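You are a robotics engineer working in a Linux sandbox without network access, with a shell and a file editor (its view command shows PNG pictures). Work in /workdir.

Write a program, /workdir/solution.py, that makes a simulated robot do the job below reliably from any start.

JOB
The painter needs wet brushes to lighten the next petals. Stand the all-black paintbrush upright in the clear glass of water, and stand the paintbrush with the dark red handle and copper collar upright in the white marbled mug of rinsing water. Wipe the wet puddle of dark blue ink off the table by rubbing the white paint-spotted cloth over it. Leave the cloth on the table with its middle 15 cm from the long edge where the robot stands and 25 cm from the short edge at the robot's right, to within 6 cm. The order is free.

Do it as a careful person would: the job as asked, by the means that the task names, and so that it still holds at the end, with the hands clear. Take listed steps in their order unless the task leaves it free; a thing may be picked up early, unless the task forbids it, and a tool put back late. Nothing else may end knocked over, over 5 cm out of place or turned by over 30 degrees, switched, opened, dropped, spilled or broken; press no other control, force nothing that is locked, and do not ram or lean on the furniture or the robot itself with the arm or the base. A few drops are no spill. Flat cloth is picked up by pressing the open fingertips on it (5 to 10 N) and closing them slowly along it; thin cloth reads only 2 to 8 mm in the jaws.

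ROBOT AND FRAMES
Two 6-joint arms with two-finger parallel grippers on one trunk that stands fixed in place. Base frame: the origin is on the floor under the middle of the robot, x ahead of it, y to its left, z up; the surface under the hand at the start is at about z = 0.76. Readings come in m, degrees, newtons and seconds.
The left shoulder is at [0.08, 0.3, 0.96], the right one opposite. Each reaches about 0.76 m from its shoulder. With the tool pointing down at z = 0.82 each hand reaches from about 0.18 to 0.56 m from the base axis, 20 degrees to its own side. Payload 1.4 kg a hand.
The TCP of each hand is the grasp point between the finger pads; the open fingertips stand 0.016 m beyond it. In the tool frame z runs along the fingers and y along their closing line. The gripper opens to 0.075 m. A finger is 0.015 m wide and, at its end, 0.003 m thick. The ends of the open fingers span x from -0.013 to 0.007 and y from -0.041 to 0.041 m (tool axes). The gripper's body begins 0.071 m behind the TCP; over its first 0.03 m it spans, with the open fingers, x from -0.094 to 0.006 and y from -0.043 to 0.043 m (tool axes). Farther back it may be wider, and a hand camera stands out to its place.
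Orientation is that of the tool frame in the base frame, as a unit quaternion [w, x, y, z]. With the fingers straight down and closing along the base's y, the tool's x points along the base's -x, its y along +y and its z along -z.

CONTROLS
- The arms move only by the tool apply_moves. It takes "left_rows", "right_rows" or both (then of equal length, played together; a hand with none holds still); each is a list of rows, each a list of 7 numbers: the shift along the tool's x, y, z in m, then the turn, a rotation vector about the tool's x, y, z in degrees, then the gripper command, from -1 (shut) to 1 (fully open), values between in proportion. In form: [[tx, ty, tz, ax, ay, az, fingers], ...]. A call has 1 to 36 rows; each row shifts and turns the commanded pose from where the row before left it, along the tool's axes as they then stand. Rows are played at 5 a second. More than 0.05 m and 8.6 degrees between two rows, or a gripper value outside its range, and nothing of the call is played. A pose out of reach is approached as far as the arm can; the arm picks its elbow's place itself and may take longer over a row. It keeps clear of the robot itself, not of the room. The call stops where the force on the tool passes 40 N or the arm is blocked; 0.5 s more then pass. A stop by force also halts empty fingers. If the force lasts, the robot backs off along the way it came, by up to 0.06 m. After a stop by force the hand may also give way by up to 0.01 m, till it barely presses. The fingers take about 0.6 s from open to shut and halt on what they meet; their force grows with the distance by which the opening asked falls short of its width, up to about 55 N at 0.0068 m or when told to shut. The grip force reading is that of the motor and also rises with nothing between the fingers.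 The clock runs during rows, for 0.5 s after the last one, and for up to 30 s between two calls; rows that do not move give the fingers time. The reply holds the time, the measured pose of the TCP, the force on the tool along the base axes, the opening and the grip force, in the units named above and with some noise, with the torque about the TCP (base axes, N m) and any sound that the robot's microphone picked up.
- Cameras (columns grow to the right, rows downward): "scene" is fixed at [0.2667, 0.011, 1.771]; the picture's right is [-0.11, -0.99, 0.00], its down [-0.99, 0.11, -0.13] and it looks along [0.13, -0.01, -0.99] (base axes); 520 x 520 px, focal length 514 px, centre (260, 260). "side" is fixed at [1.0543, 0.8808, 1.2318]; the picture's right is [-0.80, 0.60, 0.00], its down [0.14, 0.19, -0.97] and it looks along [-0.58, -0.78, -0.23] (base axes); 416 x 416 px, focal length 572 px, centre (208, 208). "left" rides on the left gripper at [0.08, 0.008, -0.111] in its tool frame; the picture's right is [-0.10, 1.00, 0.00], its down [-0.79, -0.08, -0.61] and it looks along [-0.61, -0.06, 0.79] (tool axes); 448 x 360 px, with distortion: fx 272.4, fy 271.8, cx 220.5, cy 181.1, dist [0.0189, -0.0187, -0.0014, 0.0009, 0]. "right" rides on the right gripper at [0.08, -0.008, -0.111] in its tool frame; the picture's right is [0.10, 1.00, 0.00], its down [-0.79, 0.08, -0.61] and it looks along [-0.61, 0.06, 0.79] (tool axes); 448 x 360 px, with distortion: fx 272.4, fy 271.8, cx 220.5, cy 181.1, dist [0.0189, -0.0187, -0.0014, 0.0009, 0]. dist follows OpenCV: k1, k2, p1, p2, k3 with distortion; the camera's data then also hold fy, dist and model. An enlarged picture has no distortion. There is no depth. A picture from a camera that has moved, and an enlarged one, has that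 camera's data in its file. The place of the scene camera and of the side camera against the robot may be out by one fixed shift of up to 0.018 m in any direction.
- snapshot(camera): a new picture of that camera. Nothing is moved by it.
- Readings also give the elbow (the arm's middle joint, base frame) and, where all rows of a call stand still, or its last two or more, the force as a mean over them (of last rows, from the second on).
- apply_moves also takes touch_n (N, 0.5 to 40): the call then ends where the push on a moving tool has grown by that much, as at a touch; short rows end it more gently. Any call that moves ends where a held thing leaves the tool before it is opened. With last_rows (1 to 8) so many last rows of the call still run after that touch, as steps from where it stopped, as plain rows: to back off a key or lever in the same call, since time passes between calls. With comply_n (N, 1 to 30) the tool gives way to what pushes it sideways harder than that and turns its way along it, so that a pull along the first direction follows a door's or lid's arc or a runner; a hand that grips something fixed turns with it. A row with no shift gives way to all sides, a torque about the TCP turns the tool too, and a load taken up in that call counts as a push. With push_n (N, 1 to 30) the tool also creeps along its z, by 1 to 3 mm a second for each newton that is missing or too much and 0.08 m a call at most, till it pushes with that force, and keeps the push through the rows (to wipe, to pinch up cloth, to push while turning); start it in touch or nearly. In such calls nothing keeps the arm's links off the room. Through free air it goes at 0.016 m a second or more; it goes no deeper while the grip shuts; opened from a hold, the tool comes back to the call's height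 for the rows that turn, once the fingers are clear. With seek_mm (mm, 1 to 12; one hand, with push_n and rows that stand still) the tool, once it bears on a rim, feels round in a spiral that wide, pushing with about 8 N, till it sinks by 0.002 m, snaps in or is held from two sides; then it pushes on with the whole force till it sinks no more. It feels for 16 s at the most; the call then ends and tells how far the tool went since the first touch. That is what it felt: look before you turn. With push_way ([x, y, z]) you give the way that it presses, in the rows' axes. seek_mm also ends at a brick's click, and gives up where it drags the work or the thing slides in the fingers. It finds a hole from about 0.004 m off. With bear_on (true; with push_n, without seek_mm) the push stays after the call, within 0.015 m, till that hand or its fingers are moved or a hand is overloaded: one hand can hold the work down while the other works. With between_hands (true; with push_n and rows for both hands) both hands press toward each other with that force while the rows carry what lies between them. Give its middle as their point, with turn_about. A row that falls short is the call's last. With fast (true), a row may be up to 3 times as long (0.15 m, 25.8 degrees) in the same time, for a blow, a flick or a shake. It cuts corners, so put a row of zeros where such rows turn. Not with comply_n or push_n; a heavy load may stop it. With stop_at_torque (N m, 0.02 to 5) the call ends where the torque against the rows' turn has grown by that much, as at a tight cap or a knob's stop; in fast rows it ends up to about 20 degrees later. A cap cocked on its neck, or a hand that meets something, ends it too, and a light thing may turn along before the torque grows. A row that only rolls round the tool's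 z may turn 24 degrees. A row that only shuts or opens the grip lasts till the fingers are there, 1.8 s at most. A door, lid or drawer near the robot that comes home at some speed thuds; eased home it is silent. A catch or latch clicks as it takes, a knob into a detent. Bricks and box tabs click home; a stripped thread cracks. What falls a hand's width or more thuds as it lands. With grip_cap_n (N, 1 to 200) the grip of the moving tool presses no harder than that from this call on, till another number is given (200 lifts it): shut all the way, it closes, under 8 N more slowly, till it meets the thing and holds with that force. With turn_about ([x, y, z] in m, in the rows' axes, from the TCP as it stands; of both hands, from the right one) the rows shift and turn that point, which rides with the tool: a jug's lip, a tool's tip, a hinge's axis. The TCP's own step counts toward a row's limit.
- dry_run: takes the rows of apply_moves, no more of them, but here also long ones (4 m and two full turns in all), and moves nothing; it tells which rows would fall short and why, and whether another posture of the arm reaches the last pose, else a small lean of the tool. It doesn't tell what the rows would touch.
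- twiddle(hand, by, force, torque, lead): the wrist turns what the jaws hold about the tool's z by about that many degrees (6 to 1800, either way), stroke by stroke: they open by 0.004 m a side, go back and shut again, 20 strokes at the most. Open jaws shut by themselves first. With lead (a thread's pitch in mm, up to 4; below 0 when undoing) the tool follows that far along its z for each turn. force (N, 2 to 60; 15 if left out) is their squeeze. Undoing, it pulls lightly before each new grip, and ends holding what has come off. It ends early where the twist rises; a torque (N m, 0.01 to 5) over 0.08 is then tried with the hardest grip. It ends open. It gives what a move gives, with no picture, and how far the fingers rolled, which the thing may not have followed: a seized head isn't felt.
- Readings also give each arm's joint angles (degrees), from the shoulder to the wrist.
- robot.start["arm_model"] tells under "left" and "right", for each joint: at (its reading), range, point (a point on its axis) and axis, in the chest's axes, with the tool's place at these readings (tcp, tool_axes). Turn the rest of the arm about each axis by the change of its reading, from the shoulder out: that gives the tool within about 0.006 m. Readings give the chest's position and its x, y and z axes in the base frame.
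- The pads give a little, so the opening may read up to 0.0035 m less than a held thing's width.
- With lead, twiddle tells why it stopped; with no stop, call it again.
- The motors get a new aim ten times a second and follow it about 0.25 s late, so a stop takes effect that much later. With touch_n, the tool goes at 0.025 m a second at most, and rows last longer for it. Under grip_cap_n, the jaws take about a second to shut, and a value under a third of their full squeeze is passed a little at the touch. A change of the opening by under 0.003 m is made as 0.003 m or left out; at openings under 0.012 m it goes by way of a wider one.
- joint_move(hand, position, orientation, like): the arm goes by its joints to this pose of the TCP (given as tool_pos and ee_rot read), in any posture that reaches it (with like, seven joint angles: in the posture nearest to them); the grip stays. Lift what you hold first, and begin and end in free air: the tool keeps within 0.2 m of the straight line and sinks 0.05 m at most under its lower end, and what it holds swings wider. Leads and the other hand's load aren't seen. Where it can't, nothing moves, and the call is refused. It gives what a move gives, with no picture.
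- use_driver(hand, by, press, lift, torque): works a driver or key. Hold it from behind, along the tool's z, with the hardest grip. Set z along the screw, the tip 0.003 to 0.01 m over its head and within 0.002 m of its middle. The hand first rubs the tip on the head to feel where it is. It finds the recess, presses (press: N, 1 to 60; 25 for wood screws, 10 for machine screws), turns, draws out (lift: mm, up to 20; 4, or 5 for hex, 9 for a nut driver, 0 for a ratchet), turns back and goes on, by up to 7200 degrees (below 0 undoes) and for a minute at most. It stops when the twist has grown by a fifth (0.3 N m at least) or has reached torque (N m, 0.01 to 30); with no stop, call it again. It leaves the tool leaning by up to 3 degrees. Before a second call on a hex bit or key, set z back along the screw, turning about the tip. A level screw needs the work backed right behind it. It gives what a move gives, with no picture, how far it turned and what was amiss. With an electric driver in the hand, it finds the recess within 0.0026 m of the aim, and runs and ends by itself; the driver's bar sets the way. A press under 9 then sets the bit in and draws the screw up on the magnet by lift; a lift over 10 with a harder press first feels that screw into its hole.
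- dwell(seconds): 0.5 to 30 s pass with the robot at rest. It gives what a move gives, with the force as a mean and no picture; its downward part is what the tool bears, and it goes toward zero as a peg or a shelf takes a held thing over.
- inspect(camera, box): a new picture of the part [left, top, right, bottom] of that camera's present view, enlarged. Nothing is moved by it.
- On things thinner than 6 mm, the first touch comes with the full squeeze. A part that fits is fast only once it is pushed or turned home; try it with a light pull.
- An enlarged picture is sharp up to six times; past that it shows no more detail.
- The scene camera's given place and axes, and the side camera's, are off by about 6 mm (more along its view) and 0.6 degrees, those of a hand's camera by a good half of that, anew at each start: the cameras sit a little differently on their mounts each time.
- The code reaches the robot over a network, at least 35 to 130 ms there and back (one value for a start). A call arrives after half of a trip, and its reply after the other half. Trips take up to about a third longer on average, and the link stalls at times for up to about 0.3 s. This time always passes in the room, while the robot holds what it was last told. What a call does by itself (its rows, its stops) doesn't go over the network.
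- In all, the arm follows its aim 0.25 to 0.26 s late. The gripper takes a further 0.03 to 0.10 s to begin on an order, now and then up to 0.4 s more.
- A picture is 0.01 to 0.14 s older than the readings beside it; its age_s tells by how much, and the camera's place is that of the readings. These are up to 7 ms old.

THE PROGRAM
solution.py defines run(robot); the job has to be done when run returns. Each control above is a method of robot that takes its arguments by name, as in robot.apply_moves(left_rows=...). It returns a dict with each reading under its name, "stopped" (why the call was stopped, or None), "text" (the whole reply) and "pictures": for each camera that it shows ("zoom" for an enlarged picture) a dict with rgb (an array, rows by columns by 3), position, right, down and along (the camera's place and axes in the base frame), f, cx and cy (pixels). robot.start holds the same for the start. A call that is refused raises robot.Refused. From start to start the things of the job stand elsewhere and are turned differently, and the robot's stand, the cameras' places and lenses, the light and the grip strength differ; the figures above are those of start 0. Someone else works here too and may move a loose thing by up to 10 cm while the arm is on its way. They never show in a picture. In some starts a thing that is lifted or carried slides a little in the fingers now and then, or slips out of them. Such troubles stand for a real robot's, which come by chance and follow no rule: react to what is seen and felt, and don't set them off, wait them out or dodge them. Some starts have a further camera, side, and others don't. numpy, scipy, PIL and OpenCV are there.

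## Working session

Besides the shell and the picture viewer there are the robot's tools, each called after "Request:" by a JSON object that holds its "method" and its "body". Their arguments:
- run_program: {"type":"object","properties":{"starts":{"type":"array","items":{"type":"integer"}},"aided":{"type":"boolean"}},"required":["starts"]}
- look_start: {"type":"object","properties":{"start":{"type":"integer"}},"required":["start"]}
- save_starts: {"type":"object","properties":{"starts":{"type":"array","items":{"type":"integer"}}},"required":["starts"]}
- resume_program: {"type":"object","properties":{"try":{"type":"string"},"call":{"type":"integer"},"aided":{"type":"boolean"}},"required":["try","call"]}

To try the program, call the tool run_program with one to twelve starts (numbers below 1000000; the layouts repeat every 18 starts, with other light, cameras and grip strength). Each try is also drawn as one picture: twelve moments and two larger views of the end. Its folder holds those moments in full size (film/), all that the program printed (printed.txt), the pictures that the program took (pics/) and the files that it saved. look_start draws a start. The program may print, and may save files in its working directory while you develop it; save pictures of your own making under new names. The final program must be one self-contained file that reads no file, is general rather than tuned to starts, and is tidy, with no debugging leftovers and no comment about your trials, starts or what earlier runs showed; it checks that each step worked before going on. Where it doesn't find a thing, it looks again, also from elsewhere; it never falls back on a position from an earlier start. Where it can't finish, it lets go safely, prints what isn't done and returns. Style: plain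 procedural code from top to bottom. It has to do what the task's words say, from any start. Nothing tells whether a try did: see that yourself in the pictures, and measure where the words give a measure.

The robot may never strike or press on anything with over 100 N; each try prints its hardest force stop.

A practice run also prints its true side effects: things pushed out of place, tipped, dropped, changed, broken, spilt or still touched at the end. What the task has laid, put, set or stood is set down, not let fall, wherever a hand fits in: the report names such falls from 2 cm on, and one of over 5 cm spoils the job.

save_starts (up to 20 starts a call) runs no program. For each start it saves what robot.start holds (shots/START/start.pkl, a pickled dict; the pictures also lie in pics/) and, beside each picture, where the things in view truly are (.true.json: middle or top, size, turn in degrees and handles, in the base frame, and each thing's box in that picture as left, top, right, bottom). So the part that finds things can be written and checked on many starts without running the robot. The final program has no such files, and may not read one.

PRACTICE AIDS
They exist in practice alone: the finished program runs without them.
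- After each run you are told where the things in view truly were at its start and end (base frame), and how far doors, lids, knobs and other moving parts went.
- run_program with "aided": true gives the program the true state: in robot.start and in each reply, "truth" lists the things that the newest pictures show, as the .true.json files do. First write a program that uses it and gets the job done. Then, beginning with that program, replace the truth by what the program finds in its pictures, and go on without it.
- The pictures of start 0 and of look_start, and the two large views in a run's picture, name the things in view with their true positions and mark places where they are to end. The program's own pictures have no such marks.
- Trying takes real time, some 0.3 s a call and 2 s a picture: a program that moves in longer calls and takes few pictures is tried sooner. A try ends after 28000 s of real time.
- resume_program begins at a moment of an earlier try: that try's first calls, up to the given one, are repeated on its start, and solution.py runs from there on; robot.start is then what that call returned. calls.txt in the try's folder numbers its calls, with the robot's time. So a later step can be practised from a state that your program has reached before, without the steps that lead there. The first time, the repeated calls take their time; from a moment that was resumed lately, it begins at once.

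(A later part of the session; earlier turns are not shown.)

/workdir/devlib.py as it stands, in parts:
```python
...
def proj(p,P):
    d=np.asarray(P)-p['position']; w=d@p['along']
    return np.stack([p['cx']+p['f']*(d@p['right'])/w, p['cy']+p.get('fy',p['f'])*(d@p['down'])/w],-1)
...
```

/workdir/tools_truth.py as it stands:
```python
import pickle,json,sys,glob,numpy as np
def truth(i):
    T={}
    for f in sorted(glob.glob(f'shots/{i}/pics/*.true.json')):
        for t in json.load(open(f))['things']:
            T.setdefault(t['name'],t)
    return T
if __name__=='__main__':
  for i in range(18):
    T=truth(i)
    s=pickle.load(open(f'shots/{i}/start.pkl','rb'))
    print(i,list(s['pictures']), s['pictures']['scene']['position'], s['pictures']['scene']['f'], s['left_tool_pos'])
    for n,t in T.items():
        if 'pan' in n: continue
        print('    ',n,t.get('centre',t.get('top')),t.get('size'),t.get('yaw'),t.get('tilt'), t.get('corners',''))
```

Request:
{"method": "run_program", "body": {"starts": [0,1,3], "aided": true}}

```text
start 0: the program ran to its end; ended at 117 s after 72 calls; force stops 0; side effects: none; picture: runs/006_start0/film.png
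truly, at the start (base frame, m): black round brush middle [0.326, 0.07, 0.764], turned -90.0 degrees; water glass middle [0.592, -0.152, 0.806], turned -117.0 degrees; dark red round brush middle [0.371, 0.0, 0.764], turned -90.0 degrees; marbled mug middle [0.533, 0.047, 0.807], turned -2.0 degrees; blotting cloth middle [0.363, -0.272, 0.763], its own corners [[0.271, -0.193, 0.763], [0.284, -0.36, 0.763], [0.45, -0.349, 0.766], [0.438, -0.183, 0.763]], 100% lying open; white table top [0.725, 0.25, 0.76], turned -90.0 degrees; sap green paint pan middle [0.558, 0.276, 0.766], turned -101.0 degrees; burnt sienna paint pan middle [0.551, 0.238, 0.766], turned -101.0 degrees; turquoise paint pan middle [0.566, 0.314, 0.766], turned -101.0 degrees; blue grey paint pan middle [0.544, 0.2, 0.766], turned -101.0 degrees; ultramarine paint pan middle [0.573, 0.351, 0.766], turned -101.0 degrees; folding palette middle [0.574, 0.253, 0.766], turned -101.0 degrees; lamp black paint pan middle [0.537, 0.162, 0.766], turned -101.0 degrees; orange paint pan middle [0.597, 0.269, 0.766], turned -101.0 degrees; scarlet paint pan middle [0.59, 0.231, 0.766], turned -101.0 degrees; yellow ochre paint pan middle [0.604, 0.306, 0.766], turned -101.0 degrees
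truly, at the end (base frame, m): black round brush middle [0.607, -0.185, 0.858], turned 113.0 degrees; water glass middle [0.592, -0.152, 0.806], turned -117.0 degrees; dark red round brush middle [0.534, 0.025, 0.853], turned 102.0 degrees; marbled mug middle [0.533, 0.047, 0.807], turned -2.0 degrees; blotting cloth middle [0.363, -0.272, 0.763], its own corners [[0.271, -0.193, 0.763], [0.284, -0.36, 0.763], [0.45, -0.349, 0.766], [0.438, -0.183, 0.763]], 100% lying open; white table top [0.725, 0.25, 0.76], turned -90.0 degrees; sap green paint pan middle [0.558, 0.276, 0.766], turned -101.0 degrees; burnt sienna paint pan middle [0.551, 0.238, 0.766], turned -101.0 degrees; turquoise paint pan middle [0.566, 0.314, 0.766], turned -101.0 degrees; blue grey paint pan middle [0.544, 0.2, 0.766], turned -101.0 degrees; ultramarine paint pan middle [0.573, 0.351, 0.766], turned -101.0 degrees; folding palette middle [0.574, 0.253, 0.766], turned -101.0 degrees; lamp black paint pan middle [0.537, 0.162, 0.766], turned -101.0 degrees; orange paint pan middle [0.597, 0.269, 0.766], turned -101.0 degrees; scarlet paint pan middle [0.59, 0.231, 0.766], turned -101.0 degrees; yellow ochre paint pan middle [0.604, 0.306, 0.766], turned -101.0 degrees
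truly, parts that move: brush tuft turns from 0 (shut) to 75 (open) degrees: -0 at the start, -13 to 4.4 on the way, -13 at the end
dl -10
TIP dark  [-11.   8. 128.] lean 8 129.0 at rim [-14.  12.] Fz 2.7
TIP dark  [ 0.  1. 39.] lean 8 129.0 at rim [ 5. -5.] Fz 2.2
TIP dark  [ 11. -13.  22.] lean 9 129.0 at rim [ 18. -22.] Fz 2.8
TIP dark  [ 11. -12.  22.] lean 9 129.0 at rim [ 18. -21.] Fz 2.9
TIP dark  [ 13. -12.  21.] lean 9 129.0 at rim [ 20. -21.] Fz 2.3
TIP dark  [ 11. -13.  14.] lean 9 129.0 at rim [ 19. -23.] Fz 1.9
TIP dark  [ 11. -13.  10.] lean 9 129.0 at rim [ 20. -23.] Fz 3.4
TIP dark  [ 12. -12.   8.] lean 9 129.0 at rim [ 21. -22.] Fz 2.8
TIP dark  [ 12. -11.   7.] lean 9 129.0 at rim [ 21. -21.] Fz 3.2
open
TIP dark  [10. 25. 17.] lean 31 103.0 at rim [ 20. -20.] Fz 2.5
TIP dark  [ 7. 25. 19.] lean 33 102.0 at rim [ 17. -23.] Fz -4.1
TIP dark  [ 7. 25. 19.] lean 33 102.0 at rim [ 17. -23.] Fz -4.1
dl 0
TIP black [ -7.   8. 133.] lean 8 109.0 at rim [-9. 14.] Fz 3.0
TIP black [ 0.  5. 38.] lean 9 109.0 at rim [ 3. -3.] Fz 1.9
TIP black [  6. -18.  22.] lean 9 109.0 at rim [ 10. -28.] Fz 1.8
TIP black [  6. -18.  18.] lean 9 108.0 at rim [ 10. -29.] Fz 1.3
TIP black [  6. -18.  14.] lean 9 109.0 at rim [ 10. -30.] Fz 1.9
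TIP black [  6. -19.  11.] lean 9 109.0 at rim [ 10. -31.] Fz 2.6
TIP black [  6. -18.   9.] lean 9 109.0 at rim [ 10. -30.] Fz 1.9
TIP black [  7. -17.   6.] lean 9 109.0 at rim [ 12. -30.] Fz 1.9
TIP black [  8. -17.   5.] lean 9 109.0 at rim [ 13. -30.] Fz 3.3
open
TIP black [-14.  36.   9.] lean 40 113.0 at rim [ 13. -29.] Fz 2.8
TIP black [-14.  36.   9.] lean 40 113.0 at rim [ 13. -29.] Fz -2.9
TIP black [-14.  36.   9.] lean 40 113.0 at rim [ 13. -29.] Fz -2.9
TIP {'name': 'dark red round brush', 'centre': [0.534, 0.025, 0.853], 'size': [0.008, 0.008, 0.177], 'yaw': 102.0, 'tilt': 147, 'foot_top_z': [0.776, 0.93]}

start 1: the program ran to its end; ended at 120 s after 72 calls; force stops 0; side effects: none; picture: runs/006_start1/film.png
truly, at the start (base frame, m): black round brush middle [0.326, 0.07, 0.764], turned -90.0 degrees; water glass middle [0.552, -0.212, 0.806], turned -65.0 degrees; dark red round brush middle [0.371, 0.0, 0.764], turned -90.0 degrees; marbled mug middle [0.604, 0.023, 0.807], turned -80.0 degrees; blotting cloth middle [0.363, -0.272, 0.763], its own corners [[0.271, -0.193, 0.763], [0.284, -0.36, 0.763], [0.45, -0.349, 0.766], [0.438, -0.183, 0.763]], 100% lying open; white table top [0.725, 0.25, 0.76], turned -90.0 degrees; sap green paint pan middle [0.558, 0.276, 0.766], turned -101.0 degrees; burnt sienna paint pan middle [0.551, 0.238, 0.766], turned -101.0 degrees; turquoise paint pan middle [0.566, 0.314, 0.766], turned -101.0 degrees; blue grey paint pan middle [0.544, 0.2, 0.766], turned -101.0 degrees; ultramarine paint pan middle [0.573, 0.351, 0.766], turned -101.0 degrees; folding palette middle [0.574, 0.253, 0.766], turned -101.0 degrees; lamp black paint pan middle [0.537, 0.162, 0.766], turned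 -101.0 degrees; orange paint pan middle [0.597, 0.269, 0.766], turned -101.0 degrees; scarlet paint pan middle [0.59, 0.231, 0.766], turned -101.0 degrees; yellow ochre paint pan middle [0.604, 0.306, 0.766], turned -101.0 degrees
truly, at the end (base frame, m): black round brush middle [0.568, -0.245, 0.859], turned 40.0 degrees; water glass middle [0.552, -0.212, 0.806], turned -65.0 degrees; dark red round brush middle [0.624, 0.022, 0.853], turned 75.0 degrees; marbled mug middle [0.604, 0.023, 0.807], turned -80.0 degrees; blotting cloth middle [0.363, -0.272, 0.763], its own corners [[0.271, -0.193, 0.763], [0.284, -0.36, 0.763], [0.45, -0.349, 0.766], [0.438, -0.183, 0.763]], 100% lying open; white table top [0.725, 0.25, 0.76], turned -90.0 degrees; sap green paint pan middle [0.558, 0.276, 0.766], turned -101.0 degrees; burnt sienna paint pan middle [0.551, 0.238, 0.766], turned -101.0 degrees; turquoise paint pan middle [0.566, 0.314, 0.766], turned -101.0 degrees; blue grey paint pan middle [0.544, 0.2, 0.766], turned -101.0 degrees; ultramarine paint pan middle [0.573, 0.351, 0.766], turned -101.0 degrees; folding palette middle [0.574, 0.253, 0.766], turned -101.0 degrees; lamp black paint pan middle [0.537, 0.162, 0.766], turned -101.0 degrees; orange paint pan middle [0.597, 0.269, 0.766], turned -101.0 degrees; scarlet paint pan middle [0.59, 0.231, 0.766], turned -101.0 degrees; yellow ochre paint pan middle [0.604, 0.306, 0.766], turned -101.0 degrees
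truly, parts that move: brush tuft turns from 0 (shut) to 75 (open) degrees: -0 at the start, -1.5 to 1.6 on the way, 1.1 at the end
dl -10
TIP dark  [ -8.  -2. 123.] lean 10 125.0 at rim [-11.   2.] Fz 2.5
TIP dark  [-1.  1. 41.] lean 11 125.0 at rim [ 5. -7.] Fz 2.9
TIP dark  [  8. -10.  21.] lean 11 125.0 at rim [ 16. -21.] Fz 3.5
TIP dark  [  8. -10.  21.] lean 11 125.0 at rim [ 16. -21.] Fz 2.3
TIP dark  [ 9. -9. 21.] lean 11 125.0 at rim [ 17. -20.] Fz 2.2
TIP dark  [  8. -10.  15.] lean 11 125.0 at rim [ 17. -22.] Fz 2.0
TIP dark  [  8. -10.  10.] lean 11 125.0 at rim [ 17. -23.] Fz 3.4
TIP dark  [ 8. -9.  7.] lean 11 125.0 at rim [ 18. -23.] Fz 3.1
TIP dark  [ 9. -8.  7.] lean 11 125.0 at rim [ 19. -22.] Fz 3.5
open
TIP dark  [35. 30. 19.] lean 33 75.0 at rim [ 23. -17.] Fz 2.3
TIP dark  [35. 30. 19.] lean 33 75.0 at rim [ 23. -17.] Fz -3.8
TIP dark  [35. 30. 19.] lean 33 75.0 at rim [ 23. -17.] Fz -3.8
dl 0
TIP black [ -1.   5. 127.] lean 11 84.0 at rim [ 0. 12.] Fz 3.2
TIP black [-1.  1. 39.] lean 11 84.0 at rim [-2. -9.] Fz 2.7
TIP black [ -1. -14.  21.] lean 11 84.0 at rim [ -2. -28.] Fz 3.2
TIP black [ -2. -16.  19.] lean 11 84.0 at rim [ -3. -30.] Fz 2.8
TIP black [ -3. -16.  16.] lean 11 84.0 at rim [ -4. -31.] Fz 3.0
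TIP black [ -3. -16.  12.] lean 11 84.0 at rim [ -4. -32.] Fz 2.6
TIP black [ -2. -15.  10.] lean 11 84.0 at rim [ -3. -31.] Fz 2.4
TIP black [ -1. -15.   6.] lean 11 84.0 at rim [ -2. -32.] Fz 2.8
TIP black [  0. -15.   5.] lean 11 84.0 at rim [ -1. -32.] Fz 3.0
open
TIP black [73. 15. 10.] lean 40 40.0 at rim [ 20. -30.] Fz 1.3
TIP black [73. 15. 10.] lean 40 40.0 at rim [ 20. -30.] Fz -2.4
TIP black [73. 15. 10.] lean 40 40.0 at rim [ 20. -30.] Fz -2.4
TIP {'name': 'dark red round brush', 'centre': [0.624, 0.022, 0.853], 'size': [0.008, 0.008, 0.177], 'yaw': 75.0, 'tilt': 147, 'foot_top_z': [0.776, 0.929]}

start 3: the program ran to its end; ended at 123 s after 68 calls; force stops 0; side effects: none; picture: runs/006_start3/film.png
truly, at the start (base frame, m): black round brush middle [0.326, 0.07, 0.764], turned -90.0 degrees; water glass middle [0.596, -0.202, 0.806], turned 173.0 degrees; dark red round brush middle [0.371, 0.0, 0.764], turned -90.0 degrees; marbled mug middle [0.654, -0.082, 0.807], turned -172.0 degrees; blotting cloth middle [0.363, -0.272, 0.763], its own corners [[0.271, -0.193, 0.763], [0.284, -0.36, 0.763], [0.45, -0.349, 0.766], [0.438, -0.183, 0.763]], 100% lying open; white table top [0.725, 0.25, 0.76], turned -90.0 degrees; sap green paint pan middle [0.558, 0.276, 0.766], turned -101.0 degrees; burnt sienna paint pan middle [0.551, 0.238, 0.766], turned -101.0 degrees; turquoise paint pan middle [0.566, 0.314, 0.766], turned -101.0 degrees; blue grey paint pan middle [0.544, 0.2, 0.766], turned -101.0 degrees; ultramarine paint pan middle [0.573, 0.351, 0.766], turned -101.0 degrees; folding palette middle [0.574, 0.253, 0.766], turned -101.0 degrees; lamp black paint pan middle [0.537, 0.162, 0.766], turned -101.0 degrees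; orange paint pan middle [0.597, 0.269, 0.766], turned -101.0 degrees; scarlet paint pan middle [0.59, 0.231, 0.766], turned -101.0 degrees; yellow ochre paint pan middle [0.604, 0.306, 0.766], turned -101.0 degrees
truly, at the end (base frame, m): black round brush middle [0.591, -0.237, 0.859], turned 94.0 degrees; water glass middle [0.596, -0.202, 0.806], turned 173.0 degrees; dark red round brush middle [0.684, -0.105, 0.853], turned 110.0 degrees; marbled mug middle [0.655, -0.082, 0.807], turned -173.0 degrees; blotting cloth middle [0.363, -0.272, 0.763], its own corners [[0.271, -0.193, 0.763], [0.284, -0.36, 0.763], [0.45, -0.349, 0.766], [0.438, -0.183, 0.763]], 100% lying open; white table top [0.725, 0.25, 0.76], turned -90.0 degrees; sap green paint pan middle [0.558, 0.276, 0.766], turned -101.0 degrees; burnt sienna paint pan middle [0.551, 0.238, 0.766], turned -101.0 degrees; turquoise paint pan middle [0.566, 0.314, 0.766], turned -101.0 degrees; blue grey paint pan middle [0.544, 0.2, 0.766], turned -101.0 degrees; ultramarine paint pan middle [0.573, 0.351, 0.766], turned -101.0 degrees; folding palette middle [0.574, 0.253, 0.766], turned -101.0 degrees; lamp black paint pan middle [0.537, 0.162, 0.766], turned -101.0 degrees; orange paint pan middle [0.597, 0.269, 0.766], turned -101.0 degrees; scarlet paint pan middle [0.59, 0.231, 0.766], turned -101.0 degrees; yellow ochre paint pan middle [0.604, 0.306, 0.766], turned -101.0 degrees
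truly, parts that move: brush tuft turns from 0 (shut) to 75 (open) degrees: -0 at the start, -0.1 to 17.3 on the way, 16 at the end
dl -10
TIP dark  [ -0.  -2. 135.] lean 13 121.0 at rim [-5.  6.] Fz 2.7
TIP dark  [ 2. -1. 40.] lean 13 121.0 at rim [  8. -12.] Fz 3.9
TIP dark  [ 5. -7. 21.] lean 13 121.0 at rim [ 13. -21.] Fz 2.9
TIP dark  [ 5. -7. 21.] lean 13 121.0 at rim [ 13. -21.] Fz 2.1
TIP dark  [ 6. -6. 16.] lean 13 121.0 at rim [ 15. -21.] Fz 1.5
TIP dark  [ 5. -7. 11.] lean 13 121.0 at rim [ 15. -23.] Fz 2.1
TIP dark  [ 5. -7.  8.] lean 13 121.0 at rim [ 15. -24.] Fz 2.0
TIP dark  [ 7. -6.  7.] lean 13 121.0 at rim [ 17. -23.] Fz 2.7
open
TIP dark  [-0. 22. 19.] lean 33 110.0 at rim [ 16. -23.] Fz 1.2
TIP dark  [-2. 20. 19.] lean 33 110.0 at rim [ 14. -25.] Fz -3.3
TIP dark  [-2. 20. 19.] lean 33 110.0 at rim [ 14. -25.] Fz -3.3
dl 0
TIP black [  3.   1. 134.] lean 14 98.0 at rim [ 2. 11.] Fz 2.5
TIP black [ 1. -0. 37.] lean 14 98.0 at rim [  3. -14.] Fz 2.7
TIP black [  3. -10.  19.] lean 14 98.0 at rim [  6. -28.] Fz 3.7
TIP black [  1. -10.  17.] lean 14 98.0 at rim [  4. -29.] Fz 1.6
TIP black [  1. -10.  15.] lean 14 98.0 at rim [  4. -29.] Fz 3.6
TIP black [  1. -10.  11.] lean 14 98.0 at rim [  4. -30.] Fz 0.9
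TIP black [  1. -11.   7.] lean 14 98.0 at rim [  4. -32.] Fz 1.9
TIP black [  2. -10.   6.] lean 14 98.0 at rim [  5. -32.] Fz 2.4
open
TIP black [ 1. 31.  4.] lean 32 96.0 at rim [  6. -24.] Fz 1.4
TIP black [-10.  38.   9.] lean 39 94.0 at rim [ -5. -30.] Fz -2.0
TIP black [-10.  38.   9.] lean 39 94.0 at rim [ -5. -30.] Fz -2.0
TIP {'name': 'dark red round brush', 'centre': [0.684, -0.105, 0.853], 'size': [0.008, 0.008, 0.177], 'yaw': 110.0, 'tilt': 147, 'foot_top_z': [0.776, 0.929]}
```

Request:
{"method": "save_starts", "body": {"starts": [18,19,20,21,22,23,24,25,26,27,28,29,30,31,32,33,34,35,36,37]}}

```text
shots/18: start.pkl, pics/000_scene.true.json, pics/000_right.true.json, pics/000_left.true.json, pics/000_side.true.json
shots/19: start.pkl, pics/000_scene.true.json, pics/000_right.true.json, pics/000_left.true.json, pics/000_side.true.json
shots/20: start.pkl, pics/000_scene.true.json, pics/000_right.true.json, pics/000_left.true.json, pics/000_side.true.json
shots/21: start.pkl, pics/000_scene.true.json, pics/000_right.true.json, pics/000_left.true.json, pics/000_side.true.json
shots/22: start.pkl, pics/000_scene.true.json, pics/000_right.true.json, pics/000_left.true.json, pics/000_side.true.json
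shots/23: start.pkl, pics/000_scene.true.json, pics/000_right.true.json, pics/000_left.true.json, pics/000_side.true.json
shots/24: start.pkl, pics/000_scene.true.json, pics/000_right.true.json, pics/000_left.true.json, pics/000_side.true.json
shots/25: start.pkl, pics/000_scene.true.json, pics/000_right.true.json, pics/000_left.true.json, pics/000_side.true.json
shots/26: start.pkl, pics/000_scene.true.json, pics/000_right.true.json, pics/000_left.true.json, pics/000_side.true.json
shots/27: start.pkl, pics/000_scene.true.json, pics/000_right.true.json, pics/000_left.true.json, pics/000_side.true.json
shots/28: start.pkl, pics/000_scene.true.json, pics/000_right.true.json, pics/000_left.true.json, pics/000_side.true.json
shots/29: start.pkl, pics/000_scene.true.json, pics/000_right.true.json, pics/000_left.true.json, pics/000_side.true.json
shots/30: start.pkl, pics/000_scene.true.json, pics/000_right.true.json, pics/000_left.true.json, pics/000_side.true.json
shots/31: start.pkl, pics/000_scene.true.json, pics/000_right.true.json, pics/000_left.true.json, pics/000_side.true.json
shots/32: start.pkl, pics/000_scene.true.json, pics/000_right.true.json, pics/000_left.true.json, pics/000_side.true.json
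shots/33: start.pkl, pics/000_scene.true.json, pics/000_right.true.json, pics/000_left.true.json, pics/000_side.true.json
shots/34: start.pkl, pics/000_scene.true.json, pics/000_right.true.json, pics/000_left.true.json, pics/000_side.true.json
shots/35: start.pkl, pics/000_scene.true.json, pics/000_right.true.json, pics/000_left.true.json, pics/000_side.true.json
shots/36: start.pkl, pics/000_scene.true.json, pics/000_right.true.json, pics/000_left.true.json, pics/000_side.true.json
shots/37: start.pkl, pics/000_scene.true.json, pics/000_right.true.json, pics/000_left.true.json, pics/000_side.true.json
```

Request:
{"method": "save_starts", "body": {"starts": [38,39,40,41,42,43,44,45,46,47,48,49,50,51,52,53,54,55,56,57]}}

```text
shots/38: start.pkl, pics/000_scene.true.json, pics/000_right.true.json, pics/000_left.true.json, pics/000_side.true.json
shots/39: start.pkl, pics/000_scene.true.json, pics/000_right.true.json, pics/000_left.true.json, pics/000_side.true.json
shots/40: start.pkl, pics/000_scene.true.json, pics/000_right.true.json, pics/000_left.true.json, pics/000_side.true.json
shots/41: start.pkl, pics/000_scene.true.json, pics/000_right.true.json, pics/000_left.true.json, pics/000_side.true.json
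shots/42: start.pkl, pics/000_scene.true.json, pics/000_right.true.json, pics/000_left.true.json, pics/000_side.true.json
shots/43: start.pkl, pics/000_scene.true.json, pics/000_right.true.json, pics/000_left.true.json, pics/000_side.true.json
shots/44: start.pkl, pics/000_scene.true.json, pics/000_right.true.json, pics/000_left.true.json, pics/000_side.true.json
shots/45: start.pkl, pics/000_scene.true.json, pics/000_right.true.json, pics/000_left.true.json, pics/000_side.true.json
shots/46: start.pkl, pics/000_scene.true.json, pics/000_right.true.json, pics/000_left.true.json, pics/000_side.true.json
shots/47: start.pkl, pics/000_scene.true.json, pics/000_right.true.json, pics/000_left.true.json, pics/000_side.true.json
shots/48: start.pkl, pics/000_scene.true.json, pics/000_right.true.json, pics/000_left.true.json, pics/000_side.true.json
shots/49: start.pkl, pics/000_scene.true.json, pics/000_right.true.json, pics/000_left.true.json, pics/000_side.true.json
shots/50: start.pkl, pics/000_scene.true.json, pics/000_right.true.json, pics/000_left.true.json, pics/000_side.true.json
shots/51: start.pkl, pics/000_scene.true.json, pics/000_right.true.json, pics/000_left.true.json, pics/000_side.true.json
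shots/52: start.pkl, pics/000_scene.true.json, pics/000_right.true.json, pics/000_left.true.json, pics/000_side.true.json
shots/53: start.pkl, pics/000_scene.true.json, pics/000_right.true.json, pics/000_left.true.json, pics/000_side.true.json
shots/54: start.pkl, pics/000_scene.true.json, pics/000_right.true.json, pics/000_left.true.json, pics/000_side.true.json
shots/55: start.pkl, pics/000_scene.true.json, pics/000_right.true.json, pics/000_left.true.json, pics/000_side.true.json
shots/56: start.pkl, pics/000_scene.true.json, pics/000_right.true.json, pics/000_left.true.json, pics/000_side.true.json
shots/57: start.pkl, pics/000_scene.true.json, pics/000_right.true.json, pics/000_left.true.json, pics/000_side.true.json
```

Request:
{"method": "save_starts", "body": {"starts": [1058,2059,3060,4061,5062,6063,7064,8065,9066,10067,20068,30069,40070,50071,60072,70073,80074,90075,100076,900077]}}

```text
shots/1058: start.pkl, pics/000_scene.true.json, pics/000_right.true.json, pics/000_left.true.json, pics/000_side.true.json
shots/2059: start.pkl, pics/000_scene.true.json, pics/000_right.true.json, pics/000_left.true.json, pics/000_side.true.json
shots/3060: start.pkl, pics/000_scene.true.json, pics/000_right.true.json, pics/000_left.true.json, pics/000_side.true.json
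shots/4061: start.pkl, pics/000_scene.true.json, pics/000_right.true.json, pics/000_left.true.json, pics/000_side.true.json
shots/5062: start.pkl, pics/000_scene.true.json, pics/000_right.true.json, pics/000_left.true.json, pics/000_side.true.json
shots/6063: start.pkl, pics/000_scene.true.json, pics/000_right.true.json, pics/000_left.true.json, pics/000_side.true.json
shots/7064: start.pkl, pics/000_scene.true.json, pics/000_right.true.json, pics/000_left.true.json, pics/000_side.true.json
shots/8065: start.pkl, pics/000_scene.true.json, pics/000_right.true.json, pics/000_left.true.json, pics/000_side.true.json
shots/9066: start.pkl, pics/000_scene.true.json, pics/000_right.true.json, pics/000_left.true.json, pics/000_side.true.json
shots/10067: start.pkl, pics/000_scene.true.json, pics/000_right.true.json, pics/000_left.true.json, pics/000_side.true.json
shots/20068: start.pkl, pics/000_scene.true.json, pics/000_right.true.json, pics/000_left.true.json, pics/000_side.true.json
shots/30069: start.pkl, pics/000_scene.true.json, pics/000_right.true.json, pics/000_left.true.json, pics/000_side.true.json
shots/40070: start.pkl, pics/000_scene.true.json, pics/000_right.true.json, pics/000_left.true.json, pics/000_side.true.json
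shots/50071: start.pkl, pics/000_scene.true.json, pics/000_right.true.json, pics/000_left.true.json, pics/000_side.true.json
shots/60072: start.pkl, pics/000_scene.true.json, pics/000_right.true.json, pics/000_left.true.json, pics/000_side.true.json
shots/70073: start.pkl, pics/000_scene.true.json, pics/000_right.true.json, pics/000_left.true.json, pics/000_side.true.json
shots/80074: start.pkl, pics/000_scene.true.json, pics/000_right.true.json, pics/000_left.true.json, pics/000_side.true.json
shots/90075: start.pkl, pics/000_scene.true.json, pics/000_right.true.json, pics/000_left.true.json, pics/000_side.true.json
shots/100076: start.pkl, pics/000_scene.true.json, pics/000_right.true.json, pics/000_left.true.json, pics/000_side.true.json
shots/900077: start.pkl, pics/000_scene.true.json, pics/000_right.true.json, pics/000_left.true.json, pics/000_side.true.json
```

```bash
cd /workdir; cat > view_rect.py <<'E'
import pickle,numpy as np,cv2,os,sys
from tools_truth import truth
from devlib import proj
ids=sorted(int(d) for d in os.listdir('shots'))
same=0
for i in ids:
    if i>=18:
        a,b=truth(i),truth(i%18)
        same+=all(a[n]['centre']==b[n]['centre'] for n in('water glass','marbled mug','black round brush') if n in a and n in b)
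print('same layout',same,len(ids)-18)
C=np.array([list(pickle.load(open(f'shots/{i}/start.pkl','rb'))['pictures']['scene']['position'])+[pickle.load(open(f'shots/{i}/start.pkl','rb'))['pictures']['scene']['f']] for i in ids])
print(C.min(0),C.max(0))
tiles=[]
for i in ids[18:78:2]:
    p=pickle.load(open(f'shots/{i}/start.pkl','rb'))['pictures']['scene']
    X,Y=np.meshgrid(np.arange(0.95,0.0,-0.004),np.arange(0.5,-0.65,-0.004),indexing='ij')
    uv=proj(p,np.stack([X,Y,0*X+0.76],-1)).astype(np.float32)
    t=cv2.remap(p['rgb'],uv[...,0],uv[...,1],cv2.INTER_LINEAR); cv2.putText(t,str(i),(3,230),0,0.5,(255,255,0),1); tiles.append(t)
cv2.imwrite('tmp/a.png',np.vstack([np.hstack(tiles[k:k+6]) for k in range(0,30,6)])[...,::-1])
E
python3 view_rect.py
```

```text
same layout 60 60
[  0.0594  -0.2653   1.6864 375.1   ] [  0.6131   0.2317   2.114  714.2   ]
```

View /workdir/tmp/a.png

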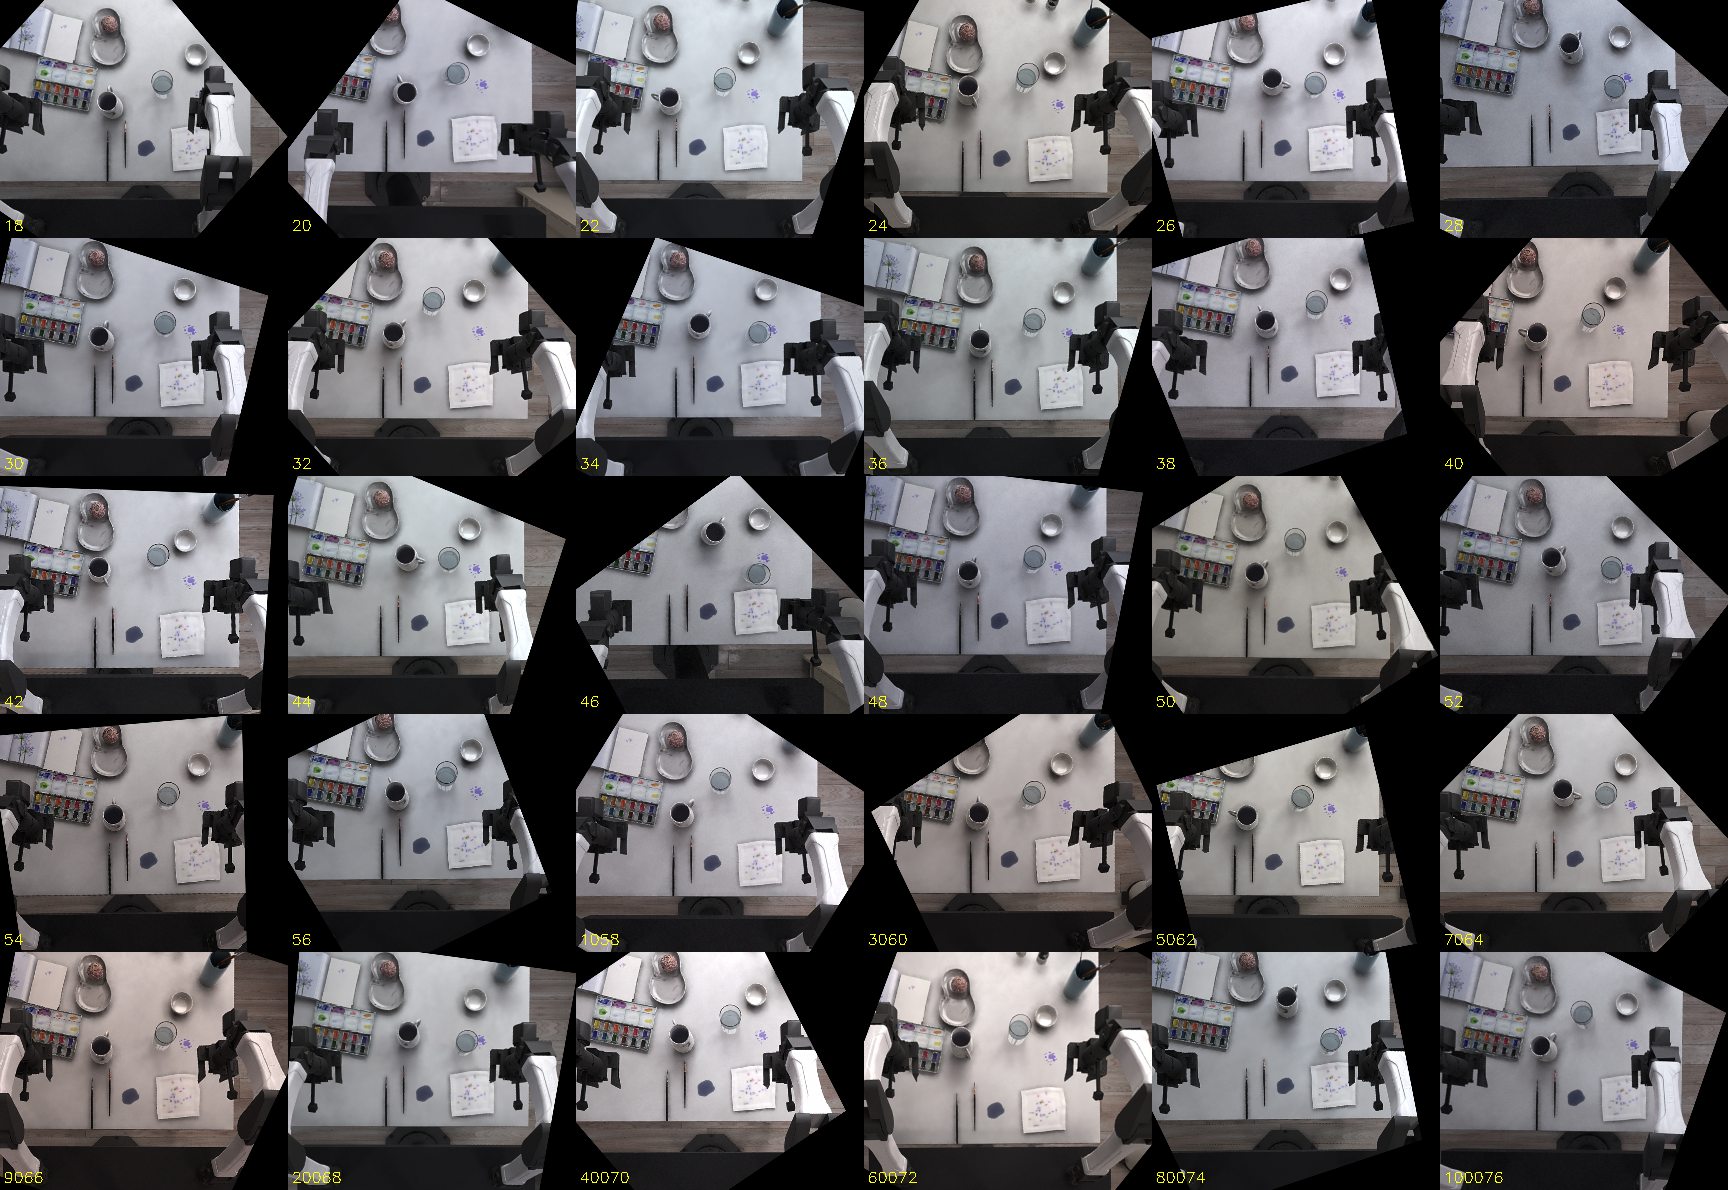

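```bash
cd /workdir; mkdir -p src; cat > geo.py <<'E'
import json,cv2,numpy as np
from devlib import proj
def load(f):
    p={k:(np.array(v) if isinstance(v,list) else v) for k,v in json.load(open(f[:-4]+'.json')).items()}; p['rgb']=cv2.imread(f)[...,::-1].copy(); return p
def back(p,u,v,z):
    d=p['along']+p['right']*(u-p['cx'])/p['f']+p['down']*(v-p['cy'])/p['f']; return p['position']+d*(z-p['position'][2])/d[2]
if __name__=='__main__':
    p=load('runs/002_start0/pics/001_zoom.png')
    print('mug outer',np.linalg.norm(back(p,145,237,.855)-back(p,385,237,.855))/2,'inner',np.linalg.norm(back(p,152,237,.855)-back(p,378,237,.855))/2)
    print('far rim inner',back(p,265,125,.855),'near',back(p,265,348,.855),[ (z,back(p,268,151,z)[0].round(4)) for z in(.82,.825,.83,.835,.84)])
    p=load('runs/002_start0/pics/002_zoom.png')
    print('glass',np.linalg.norm(back(p,171,180,.852)-back(p,418,180,.852))/2,back(p,295,180,.852))
    p=load('runs/002_start0/pics/003_zoom.png')
    for n,a,b in(('red',(250,94),(278,380)),('black',(153,165),(180,467))): print(n,back(p,*a,.764),back(p,*b,.764))
    print('collar',back(p,252,119,.764),back(p,257,169,.764))
    # platform front edge from two cameras
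    import pickle
    for i,uv in((0,(260,382)),(16,(260,392)),(11,(260,412)),(9,(260,418))):
        q=pickle.load(open(f'shots/{i}/start.pkl','rb'))['pictures']['scene']; print(i,q['position'][0],[back(q,*uv,z)[0].round(3) for z in(.84,.87,.9)])
    for i,uv in((6,(300,205)),(17,(130,222)),(13,(345,330))):
        q=pickle.load(open(f'shots/{i}/start.pkl','rb'))['pictures']['scene']; print(i,q['position'][0],[back(q,*uv,z)[0].round(3) for z in(.84,.87,.9)])
E
python3 geo.py
```

```text
mug outer 0.03721708340683601 inner 0.035046086874770566
far rim inner [0.5628 0.0407 0.855 ] near [0.4921 0.0477 0.855 ] [(0.82, np.float64(0.5654)), (0.825, np.float64(0.5639)), (0.83, np.float64(0.5623)), (0.835, np.float64(0.5607)), (0.84, np.float64(0.5591))]
glass 0.03891823307947213 [ 0.602  -0.1577  0.852 ]
red [ 0.4868 -0.0036  0.764 ] [ 0.2889 -0.0017  0.764 ]
black [0.4443 0.068  0.764 ] [0.2382 0.0699 0.764 ]
collar [ 0.4691 -0.0031  0.764 ] [ 0.434  -0.0028  0.764 ]
0 0.2667 [np.float64(0.168), np.float64(0.171), np.float64(0.174)]
16 0.2735 [np.float64(0.168), np.float64(0.171), np.float64(0.175)]
11 0.3085 [np.float64(0.182), np.float64(0.186), np.float64(0.19)]
9 0.1474 [np.float64(0.161), np.float64(0.16), np.float64(0.16)]
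6 0.575 [np.float64(0.16), np.float64(0.174), np.float64(0.188)]
17 0.5025 [np.float64(0.144), np.float64(0.157), np.float64(0.169)]
13 0.2987 [np.float64(0.167), np.float64(0.171), np.float64(0.175)]
```

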